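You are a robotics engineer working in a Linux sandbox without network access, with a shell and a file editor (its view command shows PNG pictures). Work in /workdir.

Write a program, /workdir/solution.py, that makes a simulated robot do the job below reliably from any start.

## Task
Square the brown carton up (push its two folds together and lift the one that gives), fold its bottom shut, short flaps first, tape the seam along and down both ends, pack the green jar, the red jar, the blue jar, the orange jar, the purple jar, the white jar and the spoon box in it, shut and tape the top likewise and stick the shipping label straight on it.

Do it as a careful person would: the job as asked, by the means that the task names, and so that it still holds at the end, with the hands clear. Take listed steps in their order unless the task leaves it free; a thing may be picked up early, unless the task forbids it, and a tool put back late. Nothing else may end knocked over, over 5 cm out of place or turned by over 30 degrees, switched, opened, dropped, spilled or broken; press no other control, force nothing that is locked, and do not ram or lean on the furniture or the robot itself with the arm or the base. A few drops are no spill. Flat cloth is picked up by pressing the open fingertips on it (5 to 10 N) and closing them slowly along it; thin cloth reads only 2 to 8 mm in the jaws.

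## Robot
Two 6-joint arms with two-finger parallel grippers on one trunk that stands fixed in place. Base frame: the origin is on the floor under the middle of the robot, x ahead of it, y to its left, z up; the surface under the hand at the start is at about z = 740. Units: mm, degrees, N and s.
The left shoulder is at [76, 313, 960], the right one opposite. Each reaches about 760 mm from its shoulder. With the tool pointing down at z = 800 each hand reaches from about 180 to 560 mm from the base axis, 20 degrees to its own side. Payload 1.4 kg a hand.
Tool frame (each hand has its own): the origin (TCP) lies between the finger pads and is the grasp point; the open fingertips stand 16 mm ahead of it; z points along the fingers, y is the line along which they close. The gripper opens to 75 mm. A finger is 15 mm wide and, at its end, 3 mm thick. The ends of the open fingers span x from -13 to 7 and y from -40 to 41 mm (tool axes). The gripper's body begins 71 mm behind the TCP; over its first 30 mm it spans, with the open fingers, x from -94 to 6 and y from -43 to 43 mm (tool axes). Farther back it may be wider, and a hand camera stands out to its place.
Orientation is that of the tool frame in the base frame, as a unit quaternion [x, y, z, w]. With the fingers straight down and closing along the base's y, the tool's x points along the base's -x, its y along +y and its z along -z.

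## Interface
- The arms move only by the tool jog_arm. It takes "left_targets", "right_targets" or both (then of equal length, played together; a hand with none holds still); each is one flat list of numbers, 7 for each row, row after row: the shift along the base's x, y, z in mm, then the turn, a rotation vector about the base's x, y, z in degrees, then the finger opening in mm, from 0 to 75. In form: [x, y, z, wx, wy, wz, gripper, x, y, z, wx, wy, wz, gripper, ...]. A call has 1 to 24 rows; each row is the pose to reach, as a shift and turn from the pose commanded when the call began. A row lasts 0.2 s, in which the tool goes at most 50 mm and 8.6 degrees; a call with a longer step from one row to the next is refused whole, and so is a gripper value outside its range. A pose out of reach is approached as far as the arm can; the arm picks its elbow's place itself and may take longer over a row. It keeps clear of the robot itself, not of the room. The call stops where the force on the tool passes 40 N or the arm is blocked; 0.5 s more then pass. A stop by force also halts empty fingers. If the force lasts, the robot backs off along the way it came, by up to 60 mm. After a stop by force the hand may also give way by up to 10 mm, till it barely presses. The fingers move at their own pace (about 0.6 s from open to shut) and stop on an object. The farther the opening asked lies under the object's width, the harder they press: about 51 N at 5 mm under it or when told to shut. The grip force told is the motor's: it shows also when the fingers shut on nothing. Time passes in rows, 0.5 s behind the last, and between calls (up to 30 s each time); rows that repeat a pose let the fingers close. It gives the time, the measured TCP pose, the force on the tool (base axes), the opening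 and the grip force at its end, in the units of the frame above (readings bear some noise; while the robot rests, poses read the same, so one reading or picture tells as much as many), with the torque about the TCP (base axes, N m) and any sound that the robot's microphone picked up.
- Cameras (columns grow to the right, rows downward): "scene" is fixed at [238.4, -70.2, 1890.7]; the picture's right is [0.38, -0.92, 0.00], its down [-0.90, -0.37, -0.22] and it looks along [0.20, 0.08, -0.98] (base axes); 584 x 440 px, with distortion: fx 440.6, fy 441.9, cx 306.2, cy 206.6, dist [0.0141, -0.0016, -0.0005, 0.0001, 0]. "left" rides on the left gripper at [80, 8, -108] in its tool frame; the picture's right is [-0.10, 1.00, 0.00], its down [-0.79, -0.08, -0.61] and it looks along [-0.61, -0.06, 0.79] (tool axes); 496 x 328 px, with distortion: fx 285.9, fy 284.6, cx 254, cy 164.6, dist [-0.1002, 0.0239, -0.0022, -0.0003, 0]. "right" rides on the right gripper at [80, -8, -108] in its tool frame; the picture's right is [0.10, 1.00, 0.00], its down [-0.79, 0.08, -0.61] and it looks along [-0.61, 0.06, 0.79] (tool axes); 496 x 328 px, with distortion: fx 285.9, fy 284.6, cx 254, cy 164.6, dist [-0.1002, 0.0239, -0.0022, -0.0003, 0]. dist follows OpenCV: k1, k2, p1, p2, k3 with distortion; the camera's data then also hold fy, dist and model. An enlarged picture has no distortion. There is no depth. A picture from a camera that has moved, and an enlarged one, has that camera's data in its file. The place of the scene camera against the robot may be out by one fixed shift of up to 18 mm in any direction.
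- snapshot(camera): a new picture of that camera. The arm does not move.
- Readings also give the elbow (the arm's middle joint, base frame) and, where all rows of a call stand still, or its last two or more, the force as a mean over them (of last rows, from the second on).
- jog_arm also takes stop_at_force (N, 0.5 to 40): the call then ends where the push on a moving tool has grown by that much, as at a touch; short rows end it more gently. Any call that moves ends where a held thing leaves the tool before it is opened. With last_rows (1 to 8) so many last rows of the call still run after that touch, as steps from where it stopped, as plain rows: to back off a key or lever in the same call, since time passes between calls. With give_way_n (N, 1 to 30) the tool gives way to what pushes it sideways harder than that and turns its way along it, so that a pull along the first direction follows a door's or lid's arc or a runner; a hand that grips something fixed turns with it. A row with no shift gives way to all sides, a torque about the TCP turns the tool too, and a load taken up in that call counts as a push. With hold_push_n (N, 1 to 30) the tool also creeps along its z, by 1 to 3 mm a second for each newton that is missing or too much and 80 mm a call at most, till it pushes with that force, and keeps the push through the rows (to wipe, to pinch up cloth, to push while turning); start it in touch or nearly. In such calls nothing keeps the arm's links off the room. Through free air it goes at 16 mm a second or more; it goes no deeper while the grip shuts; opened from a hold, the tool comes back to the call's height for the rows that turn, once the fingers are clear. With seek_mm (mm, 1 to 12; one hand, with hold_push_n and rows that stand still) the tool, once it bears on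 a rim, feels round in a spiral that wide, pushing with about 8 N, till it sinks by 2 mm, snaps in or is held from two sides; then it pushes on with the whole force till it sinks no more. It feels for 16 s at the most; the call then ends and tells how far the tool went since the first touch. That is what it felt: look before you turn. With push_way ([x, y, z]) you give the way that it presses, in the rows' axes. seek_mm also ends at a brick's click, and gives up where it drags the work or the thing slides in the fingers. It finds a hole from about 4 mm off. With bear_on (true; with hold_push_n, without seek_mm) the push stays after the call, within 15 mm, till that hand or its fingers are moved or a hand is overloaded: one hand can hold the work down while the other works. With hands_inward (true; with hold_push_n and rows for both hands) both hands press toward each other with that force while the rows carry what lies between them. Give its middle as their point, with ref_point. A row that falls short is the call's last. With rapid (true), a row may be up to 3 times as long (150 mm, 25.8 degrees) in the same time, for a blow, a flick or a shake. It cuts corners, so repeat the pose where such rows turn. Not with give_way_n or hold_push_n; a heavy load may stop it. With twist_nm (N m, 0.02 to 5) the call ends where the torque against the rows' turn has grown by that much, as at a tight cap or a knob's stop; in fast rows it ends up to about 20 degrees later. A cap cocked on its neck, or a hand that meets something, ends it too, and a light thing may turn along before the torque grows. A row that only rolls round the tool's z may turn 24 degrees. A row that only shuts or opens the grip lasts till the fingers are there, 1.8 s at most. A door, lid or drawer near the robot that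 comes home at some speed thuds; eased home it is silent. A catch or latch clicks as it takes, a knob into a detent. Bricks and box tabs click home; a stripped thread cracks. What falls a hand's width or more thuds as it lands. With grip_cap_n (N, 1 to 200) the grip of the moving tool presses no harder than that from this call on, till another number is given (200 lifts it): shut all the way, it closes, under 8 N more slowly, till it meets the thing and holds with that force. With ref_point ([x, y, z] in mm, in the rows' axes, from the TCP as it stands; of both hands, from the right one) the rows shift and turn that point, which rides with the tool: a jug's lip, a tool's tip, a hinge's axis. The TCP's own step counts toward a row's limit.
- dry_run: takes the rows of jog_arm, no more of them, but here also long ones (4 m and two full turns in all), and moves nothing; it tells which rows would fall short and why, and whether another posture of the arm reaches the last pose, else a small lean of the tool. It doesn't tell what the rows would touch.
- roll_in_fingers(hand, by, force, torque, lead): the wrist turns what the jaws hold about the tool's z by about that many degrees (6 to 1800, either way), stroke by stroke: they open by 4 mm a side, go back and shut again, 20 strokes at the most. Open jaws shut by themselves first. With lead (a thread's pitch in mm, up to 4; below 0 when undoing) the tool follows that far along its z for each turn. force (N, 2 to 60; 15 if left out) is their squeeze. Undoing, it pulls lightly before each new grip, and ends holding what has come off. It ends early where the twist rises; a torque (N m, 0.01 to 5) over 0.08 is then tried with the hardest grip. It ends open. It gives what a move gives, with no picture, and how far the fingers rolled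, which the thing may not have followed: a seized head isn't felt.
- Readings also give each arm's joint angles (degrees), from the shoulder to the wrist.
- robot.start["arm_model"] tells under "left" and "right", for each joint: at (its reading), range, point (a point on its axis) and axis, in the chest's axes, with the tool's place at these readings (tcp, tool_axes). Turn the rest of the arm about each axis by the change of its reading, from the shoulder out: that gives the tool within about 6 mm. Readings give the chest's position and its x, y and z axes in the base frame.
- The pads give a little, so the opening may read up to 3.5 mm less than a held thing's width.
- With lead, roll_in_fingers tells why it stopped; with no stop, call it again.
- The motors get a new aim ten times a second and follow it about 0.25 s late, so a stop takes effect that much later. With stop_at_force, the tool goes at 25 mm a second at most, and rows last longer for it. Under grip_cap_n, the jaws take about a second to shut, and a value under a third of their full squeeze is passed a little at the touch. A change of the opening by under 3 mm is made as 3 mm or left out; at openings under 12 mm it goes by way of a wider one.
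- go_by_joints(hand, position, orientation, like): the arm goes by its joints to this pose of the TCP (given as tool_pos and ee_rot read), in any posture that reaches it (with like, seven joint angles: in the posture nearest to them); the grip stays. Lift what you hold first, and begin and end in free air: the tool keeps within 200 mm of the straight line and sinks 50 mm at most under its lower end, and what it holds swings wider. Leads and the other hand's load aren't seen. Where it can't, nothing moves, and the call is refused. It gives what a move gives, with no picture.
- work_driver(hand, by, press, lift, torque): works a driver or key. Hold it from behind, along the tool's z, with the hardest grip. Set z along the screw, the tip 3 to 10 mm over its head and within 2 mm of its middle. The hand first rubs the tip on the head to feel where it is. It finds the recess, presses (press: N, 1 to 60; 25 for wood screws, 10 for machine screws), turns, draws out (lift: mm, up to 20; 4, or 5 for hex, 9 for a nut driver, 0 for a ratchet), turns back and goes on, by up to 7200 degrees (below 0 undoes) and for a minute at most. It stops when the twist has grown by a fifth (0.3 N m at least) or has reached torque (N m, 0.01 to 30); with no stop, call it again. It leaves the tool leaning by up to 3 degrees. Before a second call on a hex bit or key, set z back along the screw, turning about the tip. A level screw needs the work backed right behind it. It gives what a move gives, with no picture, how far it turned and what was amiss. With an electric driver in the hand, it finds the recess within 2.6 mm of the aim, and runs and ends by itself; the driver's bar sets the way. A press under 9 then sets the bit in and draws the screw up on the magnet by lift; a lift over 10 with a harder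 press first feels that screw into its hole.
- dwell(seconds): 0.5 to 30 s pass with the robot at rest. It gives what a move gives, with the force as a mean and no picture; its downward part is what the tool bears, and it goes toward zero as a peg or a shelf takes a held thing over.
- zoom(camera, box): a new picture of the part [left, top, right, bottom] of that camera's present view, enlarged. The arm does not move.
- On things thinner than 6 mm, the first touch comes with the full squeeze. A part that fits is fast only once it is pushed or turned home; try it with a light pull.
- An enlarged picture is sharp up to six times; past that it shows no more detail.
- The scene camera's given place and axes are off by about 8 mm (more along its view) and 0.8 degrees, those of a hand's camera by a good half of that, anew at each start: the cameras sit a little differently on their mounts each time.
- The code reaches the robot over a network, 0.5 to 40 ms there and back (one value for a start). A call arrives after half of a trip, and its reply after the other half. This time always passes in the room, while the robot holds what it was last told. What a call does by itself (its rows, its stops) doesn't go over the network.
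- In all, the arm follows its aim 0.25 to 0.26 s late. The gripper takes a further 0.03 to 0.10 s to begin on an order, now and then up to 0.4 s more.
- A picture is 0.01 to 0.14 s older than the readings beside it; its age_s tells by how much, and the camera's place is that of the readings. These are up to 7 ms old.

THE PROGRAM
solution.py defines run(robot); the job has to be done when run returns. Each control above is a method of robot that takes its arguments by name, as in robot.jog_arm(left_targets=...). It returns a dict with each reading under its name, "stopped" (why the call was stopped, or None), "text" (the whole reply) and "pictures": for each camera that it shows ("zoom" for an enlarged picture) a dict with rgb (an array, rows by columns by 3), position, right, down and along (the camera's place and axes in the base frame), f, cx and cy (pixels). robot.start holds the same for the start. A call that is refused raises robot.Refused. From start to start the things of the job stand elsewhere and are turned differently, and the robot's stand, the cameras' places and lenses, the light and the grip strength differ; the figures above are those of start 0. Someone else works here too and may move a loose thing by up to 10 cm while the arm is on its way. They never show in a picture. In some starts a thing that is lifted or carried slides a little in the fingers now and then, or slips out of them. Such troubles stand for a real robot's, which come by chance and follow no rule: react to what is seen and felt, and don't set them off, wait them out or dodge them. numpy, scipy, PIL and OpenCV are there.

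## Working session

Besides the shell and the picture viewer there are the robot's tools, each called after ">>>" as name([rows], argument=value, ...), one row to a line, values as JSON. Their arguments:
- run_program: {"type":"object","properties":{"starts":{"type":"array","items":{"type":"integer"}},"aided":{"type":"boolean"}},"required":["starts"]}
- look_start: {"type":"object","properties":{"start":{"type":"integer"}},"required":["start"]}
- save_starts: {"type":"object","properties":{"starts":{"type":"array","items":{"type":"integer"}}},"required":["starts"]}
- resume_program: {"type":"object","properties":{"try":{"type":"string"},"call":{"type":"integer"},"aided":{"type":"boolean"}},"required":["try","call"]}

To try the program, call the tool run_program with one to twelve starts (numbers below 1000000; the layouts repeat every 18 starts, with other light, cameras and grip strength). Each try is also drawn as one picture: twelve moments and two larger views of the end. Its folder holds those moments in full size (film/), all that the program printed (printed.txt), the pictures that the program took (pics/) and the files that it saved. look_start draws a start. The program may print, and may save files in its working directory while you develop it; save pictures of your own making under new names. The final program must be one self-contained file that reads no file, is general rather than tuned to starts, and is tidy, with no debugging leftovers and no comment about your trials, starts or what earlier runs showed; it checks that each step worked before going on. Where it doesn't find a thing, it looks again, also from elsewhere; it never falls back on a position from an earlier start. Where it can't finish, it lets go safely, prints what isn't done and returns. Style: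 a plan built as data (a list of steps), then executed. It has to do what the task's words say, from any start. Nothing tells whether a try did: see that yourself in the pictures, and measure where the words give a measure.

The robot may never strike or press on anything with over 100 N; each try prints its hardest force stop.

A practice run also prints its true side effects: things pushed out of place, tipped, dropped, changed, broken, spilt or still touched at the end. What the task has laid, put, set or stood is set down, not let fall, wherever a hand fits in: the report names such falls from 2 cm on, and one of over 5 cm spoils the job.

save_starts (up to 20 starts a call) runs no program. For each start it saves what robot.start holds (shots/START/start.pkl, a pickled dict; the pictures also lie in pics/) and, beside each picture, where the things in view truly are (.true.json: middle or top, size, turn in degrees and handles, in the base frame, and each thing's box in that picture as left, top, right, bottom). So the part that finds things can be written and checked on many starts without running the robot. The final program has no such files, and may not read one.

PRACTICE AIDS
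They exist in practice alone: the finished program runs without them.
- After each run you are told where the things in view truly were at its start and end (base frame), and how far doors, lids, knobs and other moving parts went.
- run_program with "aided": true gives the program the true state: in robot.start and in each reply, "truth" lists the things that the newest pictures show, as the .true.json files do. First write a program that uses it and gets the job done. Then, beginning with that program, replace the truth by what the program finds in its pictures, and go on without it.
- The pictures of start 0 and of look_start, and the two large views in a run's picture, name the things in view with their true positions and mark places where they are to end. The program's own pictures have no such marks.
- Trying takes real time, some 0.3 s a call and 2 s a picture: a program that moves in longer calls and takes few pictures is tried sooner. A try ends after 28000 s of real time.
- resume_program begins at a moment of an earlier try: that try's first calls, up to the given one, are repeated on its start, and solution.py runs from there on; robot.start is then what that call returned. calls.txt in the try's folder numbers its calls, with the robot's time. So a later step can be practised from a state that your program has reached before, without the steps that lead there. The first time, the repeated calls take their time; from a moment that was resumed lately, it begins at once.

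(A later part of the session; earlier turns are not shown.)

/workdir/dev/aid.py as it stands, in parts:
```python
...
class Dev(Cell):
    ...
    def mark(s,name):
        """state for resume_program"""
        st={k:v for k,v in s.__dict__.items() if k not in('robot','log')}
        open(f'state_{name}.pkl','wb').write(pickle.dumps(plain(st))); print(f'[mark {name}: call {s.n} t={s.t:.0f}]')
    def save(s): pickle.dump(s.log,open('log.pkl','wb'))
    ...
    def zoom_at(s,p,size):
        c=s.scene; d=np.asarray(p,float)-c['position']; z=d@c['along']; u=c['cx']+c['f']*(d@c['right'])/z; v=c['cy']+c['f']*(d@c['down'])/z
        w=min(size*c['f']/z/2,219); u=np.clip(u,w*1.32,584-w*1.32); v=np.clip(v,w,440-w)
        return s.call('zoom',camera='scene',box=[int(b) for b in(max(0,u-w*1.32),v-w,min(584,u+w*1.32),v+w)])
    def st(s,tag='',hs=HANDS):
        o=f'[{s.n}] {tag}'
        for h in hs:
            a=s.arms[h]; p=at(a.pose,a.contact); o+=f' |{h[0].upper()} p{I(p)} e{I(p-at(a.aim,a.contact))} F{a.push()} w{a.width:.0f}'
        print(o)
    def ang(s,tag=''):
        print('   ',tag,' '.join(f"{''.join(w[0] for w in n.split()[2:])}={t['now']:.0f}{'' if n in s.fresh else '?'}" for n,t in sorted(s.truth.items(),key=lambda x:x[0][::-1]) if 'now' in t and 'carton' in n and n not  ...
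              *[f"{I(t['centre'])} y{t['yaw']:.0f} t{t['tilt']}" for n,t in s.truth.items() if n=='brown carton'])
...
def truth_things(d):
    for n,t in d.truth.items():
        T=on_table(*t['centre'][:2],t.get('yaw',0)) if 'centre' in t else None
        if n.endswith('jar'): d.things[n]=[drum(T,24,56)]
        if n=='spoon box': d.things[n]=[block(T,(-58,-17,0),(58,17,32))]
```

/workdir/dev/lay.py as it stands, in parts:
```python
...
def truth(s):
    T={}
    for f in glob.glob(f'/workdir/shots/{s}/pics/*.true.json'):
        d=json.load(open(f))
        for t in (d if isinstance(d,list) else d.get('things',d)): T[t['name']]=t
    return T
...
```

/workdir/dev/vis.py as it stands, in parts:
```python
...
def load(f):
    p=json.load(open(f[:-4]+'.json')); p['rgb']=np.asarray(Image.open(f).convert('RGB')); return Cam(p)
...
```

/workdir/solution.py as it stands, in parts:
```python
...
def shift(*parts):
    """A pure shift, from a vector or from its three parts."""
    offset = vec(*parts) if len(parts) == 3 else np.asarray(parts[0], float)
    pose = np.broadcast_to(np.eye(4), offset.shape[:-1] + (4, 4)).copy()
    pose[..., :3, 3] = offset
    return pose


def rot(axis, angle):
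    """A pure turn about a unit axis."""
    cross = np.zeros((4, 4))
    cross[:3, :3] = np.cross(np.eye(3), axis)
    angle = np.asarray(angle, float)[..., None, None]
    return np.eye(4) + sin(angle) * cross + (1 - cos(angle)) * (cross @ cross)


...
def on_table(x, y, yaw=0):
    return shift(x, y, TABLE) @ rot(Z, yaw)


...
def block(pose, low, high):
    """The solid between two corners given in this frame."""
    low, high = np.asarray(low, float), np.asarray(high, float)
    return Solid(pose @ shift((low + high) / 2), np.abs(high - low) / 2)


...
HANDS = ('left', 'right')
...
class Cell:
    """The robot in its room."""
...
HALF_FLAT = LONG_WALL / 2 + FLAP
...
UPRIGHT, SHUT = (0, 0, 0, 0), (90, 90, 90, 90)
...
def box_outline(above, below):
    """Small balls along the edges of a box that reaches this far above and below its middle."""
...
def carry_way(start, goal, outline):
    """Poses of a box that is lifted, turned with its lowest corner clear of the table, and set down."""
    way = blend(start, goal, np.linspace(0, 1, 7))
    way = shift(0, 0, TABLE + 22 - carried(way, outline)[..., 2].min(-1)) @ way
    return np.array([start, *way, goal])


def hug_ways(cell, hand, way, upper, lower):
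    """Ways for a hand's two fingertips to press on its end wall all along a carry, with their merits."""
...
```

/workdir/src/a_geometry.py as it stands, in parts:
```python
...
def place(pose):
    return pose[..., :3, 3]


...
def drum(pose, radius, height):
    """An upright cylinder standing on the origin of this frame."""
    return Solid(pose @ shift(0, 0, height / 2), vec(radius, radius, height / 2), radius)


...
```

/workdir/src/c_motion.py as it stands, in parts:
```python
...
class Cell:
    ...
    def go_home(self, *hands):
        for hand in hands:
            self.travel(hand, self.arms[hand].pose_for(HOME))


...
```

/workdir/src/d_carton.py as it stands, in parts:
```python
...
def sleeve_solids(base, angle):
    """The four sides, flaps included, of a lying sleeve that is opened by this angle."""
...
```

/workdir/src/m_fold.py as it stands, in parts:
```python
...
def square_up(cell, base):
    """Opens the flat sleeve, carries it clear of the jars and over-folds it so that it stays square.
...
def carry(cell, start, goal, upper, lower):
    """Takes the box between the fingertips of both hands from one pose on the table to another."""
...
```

```bash
cd /workdir; cat src/c_motion.py src/d_carton.py
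```

```text
# ---------------------------------------------------------------------------------------------
# Moving the arms. Aims are true poses; the errors of the readings and the give of the soft
# joints under a load or a wanted push are made up for in the commands.
# ---------------------------------------------------------------------------------------------

Aim = namedtuple('Aim', 'pose opening force', defaults=(None, (0, 0, 0)))
Load = namedtuple('Load', 'weight middle balls')
NO_LOAD = Load(0, 0 * Z, np.zeros((0, 4)))
ROWS_PER_CALL, ROW_SHIFT, ROW_TURN = 24, 48, 8.3
HOME = vec(-10, -5, 95, 70, 90, 0)


class Arm:
    """One arm: what it reads, what it was told, and how its readings err."""

    def __init__(self, hand, reply):
        self.hand = hand
        self.joint_error, self.base_error, self.camera_error = np.zeros(6), np.zeros(3), np.zeros(6)
        self.load, self.contact, self.trim = NO_LOAD, TIP * Z, np.zeros(6)
        self.read(reply)
        self.opening = self.width
        self.accept()

    def read(self, reply):
        self.joints = np.delete(np.array(reply[self.hand + '_joint angles'], float), 2)
        self.reading = shift(reply[self.hand + '_tool_pos'])
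        self.reading[:3, :3] = Rotation.from_quat(reply[self.hand + '_ee_rot']).as_matrix()
        self.width = reply[self.hand + '_width']

    def accept(self):
        """After a stop the robot takes the measured pose as the commanded one."""
        self.command, self.aim, self.force = self.reading, self.pose, np.zeros(3)

    @property
    def pose(self):
        rounding = place(self.reading) - place(forward(self.hand, self.joints))
        joints = self.joints + self.joint_error + flex(self.hand, self.joints)
        return shift(self.base_error + rounding) @ forward(self.hand, joints)

    def joints_for(self, pose):
        return inverse(self.hand, shift(-self.base_error) @ pose) - self.joint_error

    def pose_for(self, joints):
        return shift(self.base_error) @ forward(self.hand, joints + self.joint_error)

    def lead(self, joints, force):
        """How far the command must lead the joints to bear the load and push with this force."""
        frames = link_frames(self.hand, joints)
        tool = frames[5] @ shift(WRIST_TO_TCP)
        torque = (joint_torques(self.hand, frames, at(tool, self.contact), force)
                  + joint_torques(self.hand, frames, at(tool, self.load.middle), self.load.weight * Z))
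        return np.degrees(torque / STIFFNESS)

    def command_for(self, pose, force):
        joints = self.joints_for(pose)
        joints = joints - flex(self.hand, joints) + self.trim
        joints = joints + self.lead(joints, force)
        if (joints < JOINT_LOW).any() or (joints > JOINT_HIGH).any():
            raise Trouble(f'the {self.hand} arm cannot reach')
        return forward(self.hand, joints)

    def push(self):
        """The force that the contact point exerts, from how far the joints trail the command."""
        idle = self.lead(self.joints, np.zeros(3))
        trail = inverse(self.hand, self.command) - self.trim - self.joints - idle
        return np.linalg.lstsq((self.lead(self.joints, np.eye(3)) - idle).T, trail, rcond=None)[0]

    def balls(self, pose=None, opening=None):
        pose = self.aim if pose is None else pose
        own = arm_balls(self.hand, pose, self.opening if opening is None else opening)
        return np.concatenate([own, carried(pose, self.load.balls)], -2)


class Cell:
    """The robot in its room."""

    def __init__(self, robot):
        self.robot = robot
        self.arms = {hand: Arm(hand, robot.start) for hand in HANDS}
        self.things = {'table': [block(np.eye(4), (-300, -1500, 600), (1500, 1500, TABLE))]}

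    def call(self, control, **arguments):
        reply = getattr(self.robot, control)(**arguments)
        for arm in self.arms.values():
            arm.read(reply)
        return reply

    def solids(self, *without):
        return [solid for name, parts in self.things.items() if name not in without for solid in parts]

    def move(self, speed=30, hold=0, stop_at_force=None, **ways):
        """Takes each named hand through its aims, in step with the other, at `speed` mm a row.

        Tells whether a touch ended the move; any other stop is trouble.
        """
        ways = {hand: [way] if isinstance(way, Aim) else list(way) for hand, way in ways.items()}
        now = {hand: Aim(self.arms[hand].aim, self.arms[hand].opening, self.arms[hand].force)
               for hand in ways}
        rows = []
        for aims in zip(*ways.values()):
            goal = {hand: Aim(now[hand].pose if aim.pose is None else aim.pose,
                              now[hand].opening if aim.opening is None else aim.opening,
                              np.asarray(aim.force, float)) for hand, aim in zip(ways, aims)}
            count = max(max(norm(place(goal[hand].pose) - place(now[hand].pose)) / speed,
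                            norm(turn_between(now[hand].pose, goal[hand].pose)) / min(7.5, speed / 3),
                            norm(goal[hand].force - now[hand].force) / 4, 1) for hand in ways)
            for share in np.linspace(0, 1, int(count + 0.99) + 1)[1:]:
                rows.append({hand: Aim(blend(now[hand].pose, goal[hand].pose, share), goal[hand].opening,
                                       now[hand].force + share * (goal[hand].force - now[hand].force))
                             for hand in ways})
            now = goal
        return self.play(rows + rows[-1:] * hold, stop_at_force)

    def play(self, rows, stop_at_force=None):
        """Sends rows of aims to the robot, adding rows wherever a step would be too long."""
        hands = list(rows[0])
        commands, last = [], {hand: self.arms[hand].command for hand in hands}
        for row in rows:
            goal = {hand: self.arms[hand].command_for(aim.pose, aim.force) for hand, aim in row.items()}
            count = max(max(norm(place(goal[hand]) - place(last[hand])) / ROW_SHIFT,
                            norm(turn_between(last[hand], goal[hand])) / ROW_TURN) for hand in hands)
            commands += [(row, {hand: blend(last[hand], goal[hand], share) for hand in hands})
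                         for share in np.linspace(0, 1, int(count) + 2)[1:]]
            last = goal
        options = {'stop_at_force': stop_at_force} if stop_at_force else {}
        for first in range(0, len(commands), ROWS_PER_CALL):
            part = commands[first:first + ROWS_PER_CALL]
            for hand in hands:
                start = self.arms[hand].command
                options[hand + '_targets'] = [
                    float(number) for row, poses in part for number in
                    (*place(poses[hand] - start), *turn_between(start, poses[hand]), row[hand].opening)]
            reply = self.call('jog_arm', **options)
            row, poses = part[-1]
            for hand in hands:
                arm = self.arms[hand]
                (arm.aim, arm.opening, arm.force), arm.command = row[hand], poses[hand]
            if reply['stopped'] or 'commanded pose is now' in reply['text']:
                for hand in hands:
                    self.arms[hand].accept()
                if stop_at_force and 'limit' not in str(reply['stopped']):
                    return True
                raise Trouble(reply['stopped'] or 'an arm fell short of its aim')
        return False

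    def grip(self, hand, opening):
        arm = self.arms[hand]
        self.move(hold=3, **{hand: Aim(None, opening, arm.force)})
        return arm.width

    def room(self, hand, poses, opening, without=(), touched=(), extra=()):
        """Joint room (degrees) and free room (mm) of ways (n, k, 4, 4) for one hand.

        Things named in `without` are left out; only the fingertips may reach those in `touched`.
        """
        arm = self.arms[hand]
        joint = joint_room(arm.joints_for(poses)).min(-1)
        free, good = np.full(len(poses), -99.0), joint > 0
        poses, opening = poses[good], np.broadcast_to(opening, poses.shape[:2])[good]
        body = np.concatenate([body_balls(hand, inverse(hand, poses)), carried(poses, arm.load.balls)], -2)
        solids = self.solids('table', *without) + list(extra)
        near = list(touched) + self.things['table']
        free[good] = np.min([gap(body, solids + near), gap(carried(poses, finger_balls(opening)), solids),
                             3 * gap(carried(poses, finger_balls(opening, 6)), near)], 0).min(-1)
        return joint, free

    def choose(self, hand, poses, opening, cost=0, **scene):
        """The index of the best of several ways for one hand, with the other standing still."""
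        joint, free = self.room(hand, poses, opening, **scene)
        good = np.flatnonzero(free > 0)
        opening = np.broadcast_to(opening, poses.shape[:2])[good]
        apart = gap_between(self.arms[hand].balls(poses[good], opening), self.arms[OTHER[hand]].balls())
        free[good] = np.minimum(free[good], apart.min(-1) - 10)
        return best(merit(joint, free) - np.ravel(cost))

    def choose_pair(self, ways, merits, opening):
        """The indices of the best ways for two hands that move together."""
        tops = [np.argsort(-merits[hand])[:14] for hand in HANDS]
        left, right = (self.arms[hand].balls(ways[hand][top], opening) for hand, top in zip(HANDS, tops))
        apart = np.array([gap_between(one, right).min(-1) for one in left])
        score = merits['left'][tops[0], None] + merits['right'][tops[1]] + merit(99, apart - 10)
        first, second = np.unravel_index(best(score.ravel()), score.shape)
        return {'left': tops[0][first], 'right': tops[1][second]}

    def travel(self, hand, pose, opening=None, without=()):
        """Takes a hand to a pose by a way that keeps clear of everything known."""
        arm = self.arms[hand]
        opening = arm.opening if opening is None else opening
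        solids, other = self.solids(*without), self.arms[OTHER[hand]].balls()

        def clearance(joints):
            balls = arm.balls(arm.pose_for(joints), max(opening, arm.opening))
            return np.minimum(gap(balls, solids), gap_between(balls, other) - 10)

        ends = np.array([arm.aim, pose])
        raised = shift(0, 0, vec(0, 50, 110, 190))[:, None] @ ends
        nodes = arm.joints_for(raised.reshape(-1, 4, 4))
        spread = np.random.default_rng(0).normal(0, 25, (90, 6))
        nodes = np.vstack([nodes, HOME, (nodes[0] + nodes[1] + HOME) / 3 + spread,
                           nodes[:2].repeat(15, 0) + spread[:30] / 2])
        nodes = nodes[(joint_room(nodes) > 4) | (np.arange(len(nodes)) < 2)]
        for wanted in (30, 15, 5):
            corners = find_way(nodes, clearance, wanted)
            if corners is not None:
                break
        else:
            raise Trouble(f'no free way for the {hand} arm')
        rows = []
        for a, b in zip(corners, corners[1:]):
            poses = arm.pose_for(np.linspace(a, b, 20))
            count = max(norm(np.diff(place(poses), axis=0)).max() / (25 if arm.load.weight else 40),
                        norm(turn_between(poses[:-1], poses[1:])).max() / 7.5) * 19
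            poses = arm.pose_for(np.linspace(a, b, int(count) + 2)[1:])
            rows += [{hand: Aim(step, opening, np.zeros(3))} for step in (*poses, poses[-1])]
        self.play(rows)

    def go_home(self, *hands):
        for hand in hands:
            self.travel(hand, self.arms[hand].pose_for(HOME))


def find_way(nodes, clearance, wanted):
    """The shortest chain of joint-space nodes from node 0 to node 1 that has enough room.

    Near the two ends, which may lie close to things, the room only has to grow steadily.
    """
    weights = vec(1, 1, 1, 0.5, 0.5, 0.3)
    lengths = norm((nodes[:, None] - nodes) * weights) + 10
    at_ends, checked = clearance(nodes[:2]) - 3, set()
    for _ in range(150):
        total, before = sparse.csgraph.dijkstra(lengths, indices=1, return_predecessors=True)
        if not np.isfinite(total[0]):
            return None
        chain = [0]
        while chain[-1] != 1:
            chain.append(before[chain[-1]])
        for a, b in zip(chain, chain[1:]):
            if (a, b) in checked:
                continue
            steps = np.linspace(nodes[a], nodes[b], int(lengths[a, b] / 1.5))
            from_ends = norm((steps[:, None] - nodes[:2]) * weights)
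            if (clearance(steps) < np.minimum(wanted, (at_ends + from_ends).min(-1))).any():
                lengths[a, b] = lengths[b, a] = np.inf
                break
            checked.add((a, b))
        else:
            return nodes[chain]
    return None


def merit(joint, free):
    """How good a way with this joint room and free room is; about 2 where both are ample."""
    score = np.minimum(joint / 12, 1) + np.minimum(free / 15, 1)
    score = score + (np.minimum(joint, 30) + np.minimum(free, 40)) / 300
    return np.where((joint > 3) & (free > 0), score, -np.inf)


def best(scores):
    if not np.isfinite(scores).any():
        raise Trouble('there is no room for the hand')
    return int(np.argmax(scores))


def attitudes(hand, point):
    """A spread of ways to hold the hand over a point, and how far each is from straight down."""
    c = choices(out=range(0, 76, 15), side=range(-60, 61, 15), spin=range(-100, 101, 25))
    swing = atan2(*(point - BASE[hand])[1::-1])
    poses = rot(Z, swing) @ rot(Y, -c.out) @ rot(X, c.side) @ rot(Z, c.spin) @ DOWN
    return poses, np.hypot(c.out, c.side) + np.abs(c.spin) / 4


# ---------------------------------------------------------------------------------------------
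# The carton's shape
# ---------------------------------------------------------------------------------------------

LONG, SHORT, CARD, FLAP = 220, 150, 3.5, 75
LONG_WALL, SHORT_WALL = 91, 84
HALF_FLAT = LONG_WALL / 2 + FLAP
SPRING_BACK, OVERFOLD = 46, 134
SHORT_FLAPS, LONG_FLAPS = (0, 2), (1, 3)
UPRIGHT, SHUT = (0, 0, 0, 0), (90, 90, 90, 90)


def right_fold(angle):
    """The rising fold of a sleeve that lies on a long wall, whose middle is the origin."""
    return vec(0, -LONG / 2 - SHORT * cos(angle), CARD + SHORT * sin(angle))


def sleeve_solids(base, angle):
    """The four sides, flaps included, of a lying sleeve that is opened by this angle."""
    low, top = base @ shift(0, -LONG / 2, CARD), base @ shift(right_fold(angle))
    across = shift(0, LONG, 0)
    return [block(low, (-HALF_FLAT, 0, -CARD), (HALF_FLAT, LONG, 0)),
            block(top, (-HALF_FLAT, 0, 0), (HALF_FLAT, LONG, CARD)),
            block(low @ rot(X, -angle), (-HALF_FLAT, -SHORT, -CARD), (HALF_FLAT, 0, 0)),
            block(low @ across @ rot(X, -angle), (-HALF_FLAT, -SHORT, 0), (HALF_FLAT, 0, CARD))]


def hinge(box, side):
    """The frame of an upper flap's crease: x along it, y inward, z along the unfolded flap.

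    A box's frame lies in its middle, x along the seam, z up; side 0 is the one at +x.
    """
    out, up = (SHORT, LONG_WALL) if side in LONG_FLAPS else (LONG, SHORT_WALL)
    return box @ rot(Z, 90 * side) @ shift(out / 2, 0, up / 2) @ rot(Z, 90)


def flap_solid(box, side, angle):
    half = (LONG if side in LONG_FLAPS else SHORT) / 2 - CARD
    return block(hinge(box, side) @ rot(X, -np.asarray(angle)), (-half, -CARD, 0), (half, 0, FLAP))


def wall_solid(box, side):
    half, height = (LONG / 2, LONG_WALL) if side in LONG_FLAPS else (SHORT / 2, SHORT_WALL)
    return block(hinge(box, side), (-half, -CARD, -height), (half, 0, 0))


def box_solids(box, upper=UPRIGHT, lower=UPRIGHT):
    return ([flap_solid(box, side, upper[side]) for side in range(4)]
            + [wall_solid(box, side) for side in range(4)]
            + [flap_solid(box @ rot(X, 180), side, lower[side]) for side in range(4)])


def box_outline(above, below):
    """Small balls along the edges of a box that reaches this far above and below its middle."""
    grid = choices(x=np.linspace(-1, 1, 7), y=np.linspace(-1, 1, 5), z=np.linspace(-1, 1, 7))
    points = np.hstack(grid)
    points = points[(np.abs(points) == 1).sum(-1) >= 2]
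    x, y, z = points.T
    return vec(x * (LONG / 2 + CARD), y * (SHORT / 2 + CARD), (above - below + z * (above + below)) / 2, 0)
```

```bash
cd /workdir; cat src/m_fold.py dev/aid.py dev/x1.py dev/fake.py dev/b.sh
```

```text
# ---------------------------------------------------------------------------------------------
# Squaring, turning and folding the carton
# ---------------------------------------------------------------------------------------------

SQUEEZE = ((2, 4), (2, 13), (5, 14), (8, 14), (14, 13), (25, 11), (35, 8), (45, 5), (55, 3),
           (70, 2), (85, 2), (100, 2))
CAGE = 34


def cage_point(angle, lean):
    """Where the lower fingertip goes: on the fold at first, later with the corner between the jaws."""
    share = np.clip((angle - 20) / 50, 0, 1)
    rise = 1 + share * (CARD - CAGE * sin(lean) - 1)
    steep = np.maximum(angle, 70)
    return right_fold(angle) + vec(0, -share * (CARD + rise * cos(steep)) / sin(steep), rise)


def square_up(cell, base):
    """Opens the flat sleeve, carries it clear of the jars and over-folds it so that it stays square.

    `base` is the frame of its lower long wall, y toward the left fold. Returns its new frame.
    """
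    left, right = cell.arms['left'], cell.arms['right']
    angle, force = np.array(SQUEEZE, float).T
    slide = 130 * np.clip((angle - 50) / 45, 0, 1)
    bases = base @ shift(0, -slide, 0)
    sleeve = sleeve_solids(bases, angle)

    c = choices(x=range(-105, 106, 15), lean=(24, 30), late=(36, 48), out=(0, 12), spin=(0, 25, 50))
    lean = c.lean + (c.late - c.lean) * np.clip((angle - 45) / 45, 0, 1)
    attitude = rot(X, -lean) @ rot(Y, -c.out) @ rot(Z, c.spin) @ DOWN
    corners = vec(np.array([-5, -5, 6, 6]), np.array([-3, 3, -3, 3]), TIP)
    tips = along(attitude[:, :1], corners)
    lead = np.exp(-tips[..., 1:2]) / np.exp(-tips[..., 1:2]).sum(1, keepdims=True)
    contact = (lead * corners).sum(1, keepdims=True)
    height = np.maximum(2.8, 0.7 + along(attitude[:, :1], contact)[..., 2] - tips[..., 2].min(1, keepdims=True))
    up = np.clip((angle - 38) / 14, 0, 1)
    steep = np.maximum(angle, 45)
    points = vec(c.x, LONG / 2 + up * (CARD - 11 * cos(steep)) / sin(steep), height + 12 * up)
    lefts = bases @ shift(points) @ attitude @ shift(-contact)
    lefts[:, 0] = base @ shift(0, 6, 0) @ inv(base) @ lefts[:, 0]
    n = best(merit(*cell.room('left', lefts, 0, without=['carton'], touched=sleeve))
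             - np.ravel(np.abs(c.x + 10) / 200 + (height - 2.8) / 3))
    left.contact, left_x = contact[n, 0], c.x[n, 0]
    left_way = lefts[n]

    c = choices(x=range(-105, 106, 15), lean=(16, 22), out=(0, 8, 16))
    right.contact = vec(0, -CAGE / 2, TIP)
    attitude = rot(X, c.lean) @ rot(Y, -c.out) @ DOWN @ shift(-right.contact)
    rights = bases @ shift(cage_point(angle, c.lean) + vec(c.x, 0, 0)) @ attitude
    rights[:, 0] = base @ shift(0, -6, 0) @ inv(base) @ rights[:, 0]
    over = np.array([100, 110, 120, 128, OVERFOLD])
    overs = bases[-1] @ shift(cage_point(over, c.lean) + vec(c.x, 0, 0)) @ attitude
    joint, free = cell.room('right', rights, CAGE, without=['carton'])
    joint = np.minimum(joint, joint_room(right.joints_for(overs)).min(-1))
    n = best(merit(joint, free) - np.ravel(np.abs(c.x - left_x) / 150 + np.abs(c.x + 10) / 300 + c.out / 100))
    right_way, over_way = rights[n], overs[n]

    cell.travel('left', shift(0, 0, 70) @ left_way[0], 0)
    cell.travel('right', shift(0, 0, 70) @ right_way[0], CAGE)
    cell.move(speed=18, hold=1, left=Aim(left_way[0]), right=Aim(right_way[0]))
    line = unit(at(left_way, left.contact) - at(right_way, right.contact)) * force[:, None]
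    cell.move(speed=14, left=[Aim(pose, 0, -push * (X + Y)) for pose, push in zip(left_way[1:], line[1:])],
              right=[Aim(pose, CAGE, push) for pose, push in zip(right_way[1:], line[1:])])
    cell.move(hold=1, right=Aim(None, CAGE, line[-1] - 3 * Z))
    cell.move(left=[Aim(shift(along(base, step)) @ left_way[-1]) for step in ((0, 25, 30), (0, 100, 130))])
    cell.move(speed=14, hold=12, right=[Aim(pose, CAGE, -Z) for pose in over_way[1:]])
    cell.move(speed=14, right=[Aim(shift(0, 0, 3) @ pose) for pose in (*over_way[-2::-1], right_way[-2])]
              + [Aim(shift(along(base, (0, -25, 45))) @ right_way[-2])])
    left.contact = right.contact = TIP * Z
    cell.things['carton'] = sleeve_solids(bases[-1], 90)
    return bases[-1]


HUG, HUG_OPENING = 5, 50


def carry_way(start, goal, outline):
    """Poses of a box that is lifted, turned with its lowest corner clear of the table, and set down."""
    way = blend(start, goal, np.linspace(0, 1, 7))
    way = shift(0, 0, TABLE + 22 - carried(way, outline)[..., 2].min(-1)) @ way
    return np.array([start, *way, goal])


def hug_ways(cell, hand, way, upper, lower):
    """Ways for a hand's two fingertips to press on its end wall all along a carry, with their merits."""
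    end = 1 if (along(way[4], X) @ Y > 0) == (hand == 'left') else -1
    c = choices(spin=range(0, 360, 15), lean=(-32, -18, 18, 35, 50, 62))
    contact = vec(np.where(c.lean > 0, 6, -5), 0, TIP)
    grasp = (shift(end * (LONG / 2 + CARD), 0, 0) @ rot(Y, -90 * end) @ rot(Z, c.spin)
             @ rot(Y, -c.lean) @ shift(-contact))
    off = shift(22 * end, 0, 0)
    boxes = np.array([way[0], *way, way[-1]])
    poses = np.array([way[0] @ off, *way, way[-1] @ off]) @ grasp
    room = cell.room(hand, poses, HUG_OPENING, without=['carton'], touched=box_solids(boxes, upper, lower))
    return poses, merit(*room) - np.ravel(np.abs(c.lean)) / 250, contact[:, 0], -end * along(way, X)


def carry(cell, start, goal, upper, lower):
    """Takes the box between the fingertips of both hands from one pose on the table to another."""
    reach = [LONG_WALL / 2 + max(CARD, FLAP * cos(flaps[1])) for flaps in (upper, lower)]
    way = carry_way(start, goal, box_outline(*reach))
    plans = {hand: hug_ways(cell, hand, way, upper, lower) for hand in HANDS}
    picks = cell.choose_pair(*({hand: plans[hand][k] for hand in HANDS} for k in (0, 1)), HUG_OPENING)
    poses = {hand: plans[hand][0][picks[hand]] for hand in HANDS}
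    for hand in HANDS:
        cell.travel(hand, poses[hand][0], HUG_OPENING)
        cell.arms[hand].contact = plans[hand][2][picks[hand]]
    aims = {hand: [Aim(pose, HUG_OPENING, HUG * push) for pose, push in zip(poses[hand][1:], plans[hand][3])]
            for hand in HANDS}
    cell.move(speed=12, **{hand: [Aim(aims[hand][0].pose), aims[hand][0]] for hand in HANDS})
    cell.move(speed=18, hold=1, **{hand: aims[hand][1:] for hand in HANDS})
    cell.move(speed=15, **{hand: [Aim(poses[hand][-2]), Aim(poses[hand][-1])] for hand in HANDS})
    for arm in cell.arms.values():
        arm.contact = TIP * Z
    cell.things['carton'] = box_solids(goal, upper, lower)


def flap_ways(cell, hand, box, side, angles, radii, flaps, offset=0):
    """Ways for closed fingertips to fold one flap, off it at the start and the end, with their merits."""
    angles = np.array([angles[0], *angles, min(angles[-1], 90)], float)
    radii = np.array([radii[0], *radii, radii[-1]], float)
    lift = np.array([22] + [0] * (len(angles) - 2) + [0]) + CARD + 3.5
    points = at(hinge(box, side) @ rot(X, -angles), vec(offset, -lift, radii))
    turns, strain = attitudes(hand, points.mean(0))
    poses = shift(points) @ turns @ shift(0, 0, 2 - TIP)
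    others = box_solids(box, flaps)[:8]
    others[side] = flap_solid(box, side, angles)
    return poses, merit(*cell.room(hand, poses, 0, without=['carton'], touched=others)) - strain.ravel() / 300


def sides_by_hand(box, sides):
    """Which of two opposite flaps each hand takes."""
    left_first = place(hinge(box, sides[0]))[1] > place(hinge(box, sides[1]))[1]
    return dict(zip(HANDS, sides if left_first else sides[::-1]))


# ---- development aids (never in the final program)
import pickle, time
np.set_printoptions(precision=1, suppress=True, linewidth=170)
CALS={6:{'right':[.48,.1,-.27,1.55,2.06,.45,-4.39,1.97,-.01,.41,-.09,-.02,9.05,1.85,1.63],'left':[.46,.09,-.71,1.65,.39,-3.35,-1.82,1.39,4.37,.1,-.48,.06,9.32,.52,-.32]},
 5:{'right':[-.49,-.29,-.56,-2.99,-2.15,-1.87,3.92,.8,1.47,-.17,.15,-.07,-12.02,-3.02,1.92],'left':[-.04,-.45,.41,.22,.48,-.58,-4.94,1.58,-1.25,.38,-.11,-.02,4.32,-2.34,1.18]}}
def I(v): return '['+' '.join(f'{x:.0f}' for x in np.ravel(v))+']'
class Dev(Cell):
    def __init__(s,robot,cal=None):
        Cell.__init__(s,robot); s.log=[]; s.n=0; s.truth={}; s.x={}; s.see(robot.start)
        if 'scene' in robot.start.get('pictures',{}): s.scene={k:v for k,v in robot.start['pictures']['scene'].items() if k!='rgb'}
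        if cal:
            for h,a in s.arms.items():
                c=np.array(CALS[cal][h]); a.joint_error,a.camera_error,a.base_error=c[:6],c[6:12],c[12:]; a.accept()
    def see(s,r):
        s.t=r['t']; s.fresh={t['name'] for t in r.get('truth',[])}
        for t in r.get('truth',[]): s.truth[t['name']]=t
    def call(s,control,**kw):
        r=Cell.call(s,control,**kw); s.n+=1; s.see(r)
        extra=[l for l in r['text'].split('\n') if l and not any(l.startswith(k) for k in('stops so','t:','left_','right_','chest','left joints','right joints'))]
        if extra and control=='jog_arm' and not('stop_at_force' in kw and len(extra)==1): print(f'[{s.n}]',[e[:150] for e in extra])
        s.log.append(dict({k:v for k,v in r.items() if k not in('pictures','text','arm_model')},n=s.n,control=control,cams={c:{k:v for k,v in p.items() if k!='rgb'} for c,p in r.get('pictures',{}).items()},
            arms={h:dict(pose=a.pose,reading=a.reading,cam=a.camera_error) for h,a in s.arms.items()}))
        return r
    def mark(s,name):
        """state for resume_program"""
        st={k:v for k,v in s.__dict__.items() if k not in('robot','log')}
        open(f'state_{name}.pkl','wb').write(pickle.dumps(plain(st))); print(f'[mark {name}: call {s.n} t={s.t:.0f}]')
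    def save(s): pickle.dump(s.log,open('log.pkl','wb'))
    def snap(s,c): return s.call('snapshot',camera=c)['pictures'][c]
    def zoom_at(s,p,size):
        c=s.scene; d=np.asarray(p,float)-c['position']; z=d@c['along']; u=c['cx']+c['f']*(d@c['right'])/z; v=c['cy']+c['f']*(d@c['down'])/z
        w=min(size*c['f']/z/2,219); u=np.clip(u,w*1.32,584-w*1.32); v=np.clip(v,w,440-w)
        return s.call('zoom',camera='scene',box=[int(b) for b in(max(0,u-w*1.32),v-w,min(584,u+w*1.32),v+w)])
    def st(s,tag='',hs=HANDS):
        o=f'[{s.n}] {tag}'
        for h in hs:
            a=s.arms[h]; p=at(a.pose,a.contact); o+=f' |{h[0].upper()} p{I(p)} e{I(p-at(a.aim,a.contact))} F{a.push()} w{a.width:.0f}'
        print(o)
    def ang(s,tag=''):
        print('   ',tag,' '.join(f"{''.join(w[0] for w in n.split()[2:])}={t['now']:.0f}{'' if n in s.fresh else '?'}" for n,t in sorted(s.truth.items(),key=lambda x:x[0][::-1]) if 'now' in t and 'carton' in n and n not in('brown carton back wall',) and abs(t['now'])>1.5),
              *[f"{I(t['centre'])} y{t['yaw']:.0f} t{t['tilt']}" for n,t in s.truth.items() if n=='brown carton'])
def plain(o):
    if isinstance(o,tuple) and hasattr(o,'_fields'): return {'@t':type(o).__name__,'v':[plain(x) for x in o]}
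    if isinstance(o,dict): return {k:plain(v) for k,v in o.items()}
    if isinstance(o,(list,tuple)): return type(o)(plain(x) for x in o)
    if type(o).__name__ in globals() and hasattr(o,'__dict__'): return {'@o':type(o).__name__,'v':plain(o.__dict__)}
    return o
def unplain(o):
    if isinstance(o,dict):
        if '@t' in o: return globals()[o['@t']](*[unplain(x) for x in o['v']])
        if '@o' in o: x=object.__new__(globals()[o['@o']]); x.__dict__.update(unplain(o['v'])); return x
        return {k:unplain(v) for k,v in o.items()}
    if isinstance(o,(list,tuple)): return type(o)(unplain(x) for x in o)
    return o
def resume(robot,run,name):
    import glob
    d=object.__new__(Dev); d.__dict__.update(unplain(pickle.load(open(glob.glob(f'/workdir/runs/{run}*/state_{name}.pkl')[0],'rb')))); d.robot=robot; d.log=[]
    return d
def truth_things(d):
    for n,t in d.truth.items():
        T=on_table(*t['centre'][:2],t.get('yaw',0)) if 'centre' in t else None
        if n.endswith('jar'): d.things[n]=[drum(T,24,56)]
        if n=='spoon box': d.things[n]=[block(T,(-58,-17,0),(58,17,32))]
def true_box(d):
    """pose of the squared carton from the truth: z from its bottom to its top"""
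    t=d.truth['brown carton']; return t
def run(robot):
    d=Dev(robot,6)
    try:
        truth_things(d); d.things['mount']=[block(np.eye(4),(-200,-500,600),(135,500,905))]
        G=on_table(314,-352,2); d.things['gun']=[block(G,(-58,-11,0),(60,11,47)),drum(G@shift(128.7,28.3,0),54,60),block(G,(150,-46,0),(248,20,55))]
        base=on_table(373,5); d.things['carton']=sleeve_solids(base,2)
        t0=time.time(); base=square_up(d,base); d.ang('squared'); d.st(); print(time.time()-t0)
        d.zoom_at(place(base)+80*Z,450); d.mark('sq')
        t=d.truth['brown carton']; base=on_table(*t['centre'][:2],t['yaw']+90)
        box=base@shift(0,0,78.5)@rot(Z,90)@rot(X,-90)
        goal=on_table(373,-70,135)@shift(0,0,HALF_FLAT)
        carry(d,box,goal,UPRIGHT,UPRIGHT); d.ang('turned'); d.st(); print(time.time()-t0)
        d.go_home(*HANDS); d.zoom_at(place(goal),450); d.mark('up'); d.ang()
    finally: d.save()
"""runs solution.py against a kinematic stand-in (no physics) to catch errors"""
import sys,pickle,numpy as np,os
sys.path.insert(0,'/workdir'); os.chdir('/tmp')
import solution as S
class Fake:
    class Refused(Exception): pass
    def __init__(s,start):
        s.start=pickle.load(open(f'/workdir/shots/{start}/start.pkl','rb'))
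        sys.path.insert(0,'/workdir/dev'); import lay
        s.start['truth']=list(lay.truth(start).values()); s.r=dict(s.start); s.T={h:S.Arm(h,s.start).reading for h in S.HANDS}; s.rows=0
    def jog_arm(s,**kw):
        n=0
        for h in S.HANDS:
            if h+'_targets' in kw:
                rows=np.reshape(kw[h+'_targets'],(-1,7)); n=len(rows); r=rows[-1]; T=S.twist([0,0,0,*r[3:6]])@s.T[h]; T[:3,3]=s.T[h][:3,3]+r[:3]; s.T[h]=T; q=S.inverse(h,T)
                s.r.update({h+'_tool_pos':list(T[:3,3]),h+'_ee_rot':list(S.Rotation.from_matrix(T[:3,:3]).as_quat()),h+'_width':r[6],h+'_joint angles':[*q[:2],0,*q[2:]]})
        s.r.update(t=s.r['t']+.5+.2*n,stopped=None,text='',pictures={}); return dict(s.r)
    def snapshot(s,camera): return dict(s.r,pictures=s.start['pictures'])
    def zoom(s,camera,box): return dict(s.r,pictures={'zoom':s.start['pictures'][camera]})
    def dwell(s,seconds): return dict(s.r)
S.run(Fake(int(sys.argv[1]) if len(sys.argv)>1 else 6))
#!/bin/bash
# b.sh experiment.py -> solution.py from src modules + aids + experiment
cd /workdir; cat src/[a-y]*.py dev/aid.py "$@" > solution.py; python3 -m py_compile solution.py
```

```bash
cd /workdir; cat > dev/t8.py <<'E'
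import sys; sys.path.insert(0,'/workdir'); 
import numpy as np, pickle
from solution import *
class R: start=pickle.load(open('/workdir/shots/6/start.pkl','rb'))
d=Cell(R)
d.things['mount']=[block(np.eye(4),(-200,-500,600),(135,500,905))]
base=on_table(373,5-130)
box=base@shift(0,0,78.5)@rot(Z,90)@rot(X,-90)
print(np.round(box,2))
for yaw in (90,105,120,135):
  for gx,gy in ((373,-70),(330,0),(400,0)):
    goal=on_table(gx,gy,yaw)@shift(0,0,HALF_FLAT)
    way=carry_way(box,goal,box_outline(120.5,120.5))
    o=[]
    for h in HANDS:
        p,m,c,_=hug_ways(d,h,way,UPRIGHT,UPRIGHT)
        k=np.argmax(m); o.append((h,int(np.isfinite(m).sum()),round(m[k],2),k//6*15,k%6))
    print(yaw,gx,gy,o)
E
dev/b.sh dev/x1.py; python3 dev/t8.py
```

```text
[[   0.    -0.    -1.   373. ]
 [   1.     0.     0.  -125. ]
 [   0.    -1.     0.   818.5]
 [   0.     0.     0.     1. ]]
90 373 -70 [('left', 3, np.float64(1.99), np.int64(135), np.int64(0)), ('right', 3, np.float64(1.79), np.int64(210), np.int64(3))]
90 330 0 [('left', 3, np.float64(1.61), np.int64(135), np.int64(1)), ('right', 5, np.float64(2.0), np.int64(210), np.int64(3))]
90 400 0 [('left', 1, np.float64(1.09), np.int64(330), np.int64(4)), ('right', 3, np.float64(2.0), np.int64(210), np.int64(3))]
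105 373 -70 [('left', 6, np.float64(2.01), np.int64(135), np.int64(0)), ('right', 0, np.float64(-inf), np.int64(0), np.int64(0))]
105 330 0 [('left', 4, np.float64(2.01), np.int64(135), np.int64(0)), ('right', 2, np.float64(1.65), np.int64(195), np.int64(3))]
105 400 0 [('left', 4, np.float64(2.01), np.int64(135), np.int64(0)), ('right', 1, np.float64(1.35), np.int64(195), np.int64(3))]
120 373 -70 [('left', 5, np.float64(2.01), np.int64(120), np.int64(0)), ('right', 0, np.float64(-inf), np.int64(0), np.int64(0))]
120 330 0 [('left', 3, np.float64(1.97), np.int64(135), np.int64(0)), ('right', 0, np.float64(-inf), np.int64(0), np.int64(0))]
120 400 0 [('left', 6, np.float64(2.01), np.int64(135), np.int64(0)), ('right', 0, np.float64(-inf), np.int64(0), np.int64(0))]
135 373 -70 [('left', 0, np.float64(-inf), np.int64(0), np.int64(0)), ('right', 0, np.float64(-inf), np.int64(0), np.int64(0))]
135 330 0 [('left', 0, np.float64(-inf), np.int64(0), np.int64(0)), ('right', 0, np.float64(-inf), np.int64(0), np.int64(0))]
135 400 0 [('left', 3, np.float64(1.99), np.int64(120), np.int64(0)), ('right', 0, np.float64(-inf), np.int64(0), np.int64(0))]
```

```bash
cd /workdir; cat > dev/x1.py <<'E'
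def run(robot):
    d=Dev(robot,6)
    try:
        truth_things(d); d.things['mount']=[block(np.eye(4),(-200,-500,600),(135,500,905))]
        G=on_table(314,-352,2); d.things['gun']=[block(G,(-58,-11,0),(60,11,47)),drum(G@shift(128.7,28.3,0),54,60),block(G,(150,-46,0),(248,20,55))]
        base=on_table(373,5); d.things['carton']=sleeve_solids(base,2)
        t0=time.time(); base=square_up(d,base); d.ang('squared'); d.st(); print(time.time()-t0)
        d.zoom_at(place(base)+80*Z,450); d.mark('sq')
        t=d.truth['brown carton']; print(t)
        if abs(t['centre'][1]-5)>20: base=on_table(*t['centre'][:2],t['yaw']+90)
        box=base@shift(0,0,78.5)@rot(Z,90)@rot(X,-90)
        goal=on_table(373,-70,90)@shift(0,0,HALF_FLAT)
        carry(d,box,goal,UPRIGHT,UPRIGHT); d.ang('turned'); d.st(); print(time.time()-t0)
        d.go_home(*HANDS); d.zoom_at(place(goal),450); d.mark('up'); d.ang()
    finally: d.save()
E
dev/b.sh dev/x1.py; python3 dev/fake.py 6
```

```text
    squared lw=2 [373 5 742] y-90 t0
[8]  |L p[313 92 883] e[-0 0 -0] F[ 0. -0. -0.] w0 |R p[313 -231 937] e[-0 -0 -0] F[0. 0. 0.] w34
0.9327712059020996
[mark sq: call 9 t=21]
{'name': 'brown carton', 'centre': [373.0, 5.0, 742.0], 'size': [220.0, 91.0, 4.0], 'yaw': -90.0, 'tilt': 0, 'foot_top_z': [740.0, 743.0], 'box': [29, 59, 178, 133]}Traceback (most recent call last):
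  File "/workdir/dev/fake.py", line 21, in <module>
    S.run(Fake(int(sys.argv[1]) if len(sys.argv)>1 else 6))
    ~~~~~^^^^^^^^^^^^^^^^^^^^^^^^^^^^^^^^^^^^^^^^^^^^^^^^^^
  File "/workdir/solution.py", line 834, in run
    carry(d,box,goal,UPRIGHT,UPRIGHT); d.ang('turned'); d.st(); print(time.time()-t0)
    ~~~~~^^^^^^^^^^^^^^^^^^^^^^^^^^^^
  File "/workdir/solution.py", line 725, in carry
    picks = cell.choose_pair(*({hand: plans[hand][k] for hand in HANDS} for k in (0, 1)), HUG_OPENING)
  File "/workdir/solution.py", line 471, in choose_pair
    first, second = np.unravel_index(best(score.ravel()), score.shape)
                                     ~~~~^^^^^^^^^^^^^^^
  File "/workdir/solution.py", line 549, in best
    raise Trouble('there is no room for the hand')
solution.Trouble: there is no room for the hand
```

>>> run_program(starts=[6], aided=true)

```text
start 6: the program crashed; ended at 11 s after 4 calls; force stops 1, the hardest at 40 N; side effects: none; picture: runs/018_start6/film.png
truly, at the start (base frame, mm): brown carton middle [373.0, 5.0, 742.0], turned -90.0 degrees; green jar middle [244.0, 161.0, 768.0], turned 162.0 degrees; brown carton inside top [333.0, 5.0, 818.0], turned -90.0 degrees; red jar middle [242.0, 236.0, 768.0], turned 97.0 degrees; blue jar middle [449.0, 180.0, 768.0], turned 134.0 degrees; orange jar middle [317.0, 239.0, 768.0], turned -89.0 degrees; purple jar middle [575.0, 93.0, 768.0], turned -171.0 degrees; white jar middle [446.0, 279.0, 768.0], turned -28.0 degrees; spoon box middle [600.0, 204.0, 756.0], turned 100.0 degrees; shipping label middle [483.0, -465.0, 815.0], turned -90.0 degrees; brown carton front bottom flap middle [289.0, 5.0, 742.0], turned to 0.0 degrees (shut 90.0, open 0.0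); brown carton left bottom flap middle [293.0, 40.0, 748.0], turned to 0.0 degrees (shut 90.0, open 0.0); brown carton back bottom flap middle [289.0, -145.0, 751.0], turned to 0.0 degrees (shut 90.0, open 0.0); brown carton left wall middle [373.0, 40.0, 748.0], turned to 2.0 degrees (shut 90.0, open 0.0); brown carton back wall middle [373.0, -145.0, 751.0], turned to 178.0 degrees (shut 90.0, open 0.0); brown carton right bottom flap middle [293.0, -180.0, 744.0], turned to -0.0 degrees (shut 90.0, open 0.0)
truly, at the end (base frame, mm): brown carton middle [367.0, -25.0, 758.0], turned -90.0 degrees; green jar middle [244.0, 161.0, 768.0], turned 162.0 degrees; brown carton inside top [329.0, -14.0, 834.0], turned -90.0 degrees; red jar middle [242.0, 236.0, 768.0], turned 97.0 degrees; blue jar middle [449.0, 180.0, 768.0], turned 134.0 degrees; orange jar middle [317.0, 239.0, 768.0], turned -89.0 degrees; purple jar middle [575.0, 93.0, 768.0], turned -171.0 degrees; white jar middle [446.0, 279.0, 768.0], turned -28.0 degrees; spoon box middle [600.0, 204.0, 756.0], turned 100.0 degrees; shipping label middle [483.0, -465.0, 815.0], turned -90.0 degrees; brown carton left bottom flap middle [288.0, 12.0, 760.0], turned to 0.3 degrees (shut 90.0, open 0.0); brown carton left wall middle [368.0, 11.0, 759.0], turned to 2.0 degrees (shut 90.0, open 0.0); brown carton right bottom flap middle [287.0, -207.0, 787.0], turned to -0.1 degrees (shut 90.0, open 0.0); brown carton back bottom flap middle [283.0, -171.0, 788.0], turned to 0.5 degrees (shut 90.0, open 0.0); brown carton front bottom flap middle [284.0, -24.0, 759.0], turned to 0.1 degrees (shut 90.0, open 0.0); brown carton right wall middle [367.0, -208.0, 786.0], turned to 2.0 degrees (shut 90.0, open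 0.0)
truly, parts that move: brown carton front bottom flap turns from 90 (shut) to 0 (open) degrees: 0 at the start, 0 to 0.1 on the way, 0.1 at the end; brown carton left bottom flap turns from 90 (shut) to 0 (open) degrees: 0 at the start, 0 to 0.3 on the way, 0.3 at the end; brown carton back bottom flap turns from 90 (shut) to 0 (open) degrees: 0 at the start, 0 to 0.5 on the way, 0.5 at the end; brown carton left wall turns from 90 (shut) to 0 (open) degrees: 2 at the start, 2 to 2 on the way, 2 at the end; brown carton back wall turns from 90 (shut) to 0 (open) degrees: 178 at the start, 178 to 178 on the way, 178 at the end; brown carton right bottom flap turns from 90 (shut) to 0 (open) degrees: -0 at the start, -0.1 to -0 on the way, -0.1 at the end; brown carton left top flap turns from 90 (shut) to 0 (open) degrees: 0 at the start, 0 to 0 on the way, 0 at the end; brown carton front top flap turns from 90 (shut) to 0 (open) degrees: 0 at the start, 0 to 0 on the way, 0 at the end
[4] ['stopped in row 21 (left hand): the force on the tool passed its limit at 40 N (the readings are from after the stop); the commanded pose is now the me']
Traceback (most recent call last):
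  File "solution.py", line 828, in run
    t0=time.time(); base=square_up(d,base); d.ang('squared'); d.st(); print(time.time()-t0)
                         ~~~~~~~~~^^^^^^^^
  File "solution.py", line 684, in square_up
    cell.move(speed=14, left=[Aim(pose, 0, -push * (X + Y)) for pose, push in zip(left_way[1:], line[1:])],
    ~~~~~~~~~^^^^^^^^^^^^^^^^^^^^^^^^^^^^^^^^^^^^^^^^^^^^^^^^^^^^^^^^^^^^^^^^^^^^^^^^^^^^^^^^^^^^^^^^^^^^^^
  File "solution.py", line 401, in move
    return self.play(rows + rows[-1:] * hold, stop_at_force)
           ~~~~~~~~~^^^^^^^^^^^^^^^^^^^^^^^^^^^^^^^^^^^^^^^^
  File "solution.py", line 432, in play
    raise Trouble(reply['stopped'] or 'an arm fell short of its aim')
<run_path>.Trouble: stopped in row 21 (left hand): the force on the tool passed its limit at 40 N (the readings are from after the stop); the commanded pose is now the measured one
```

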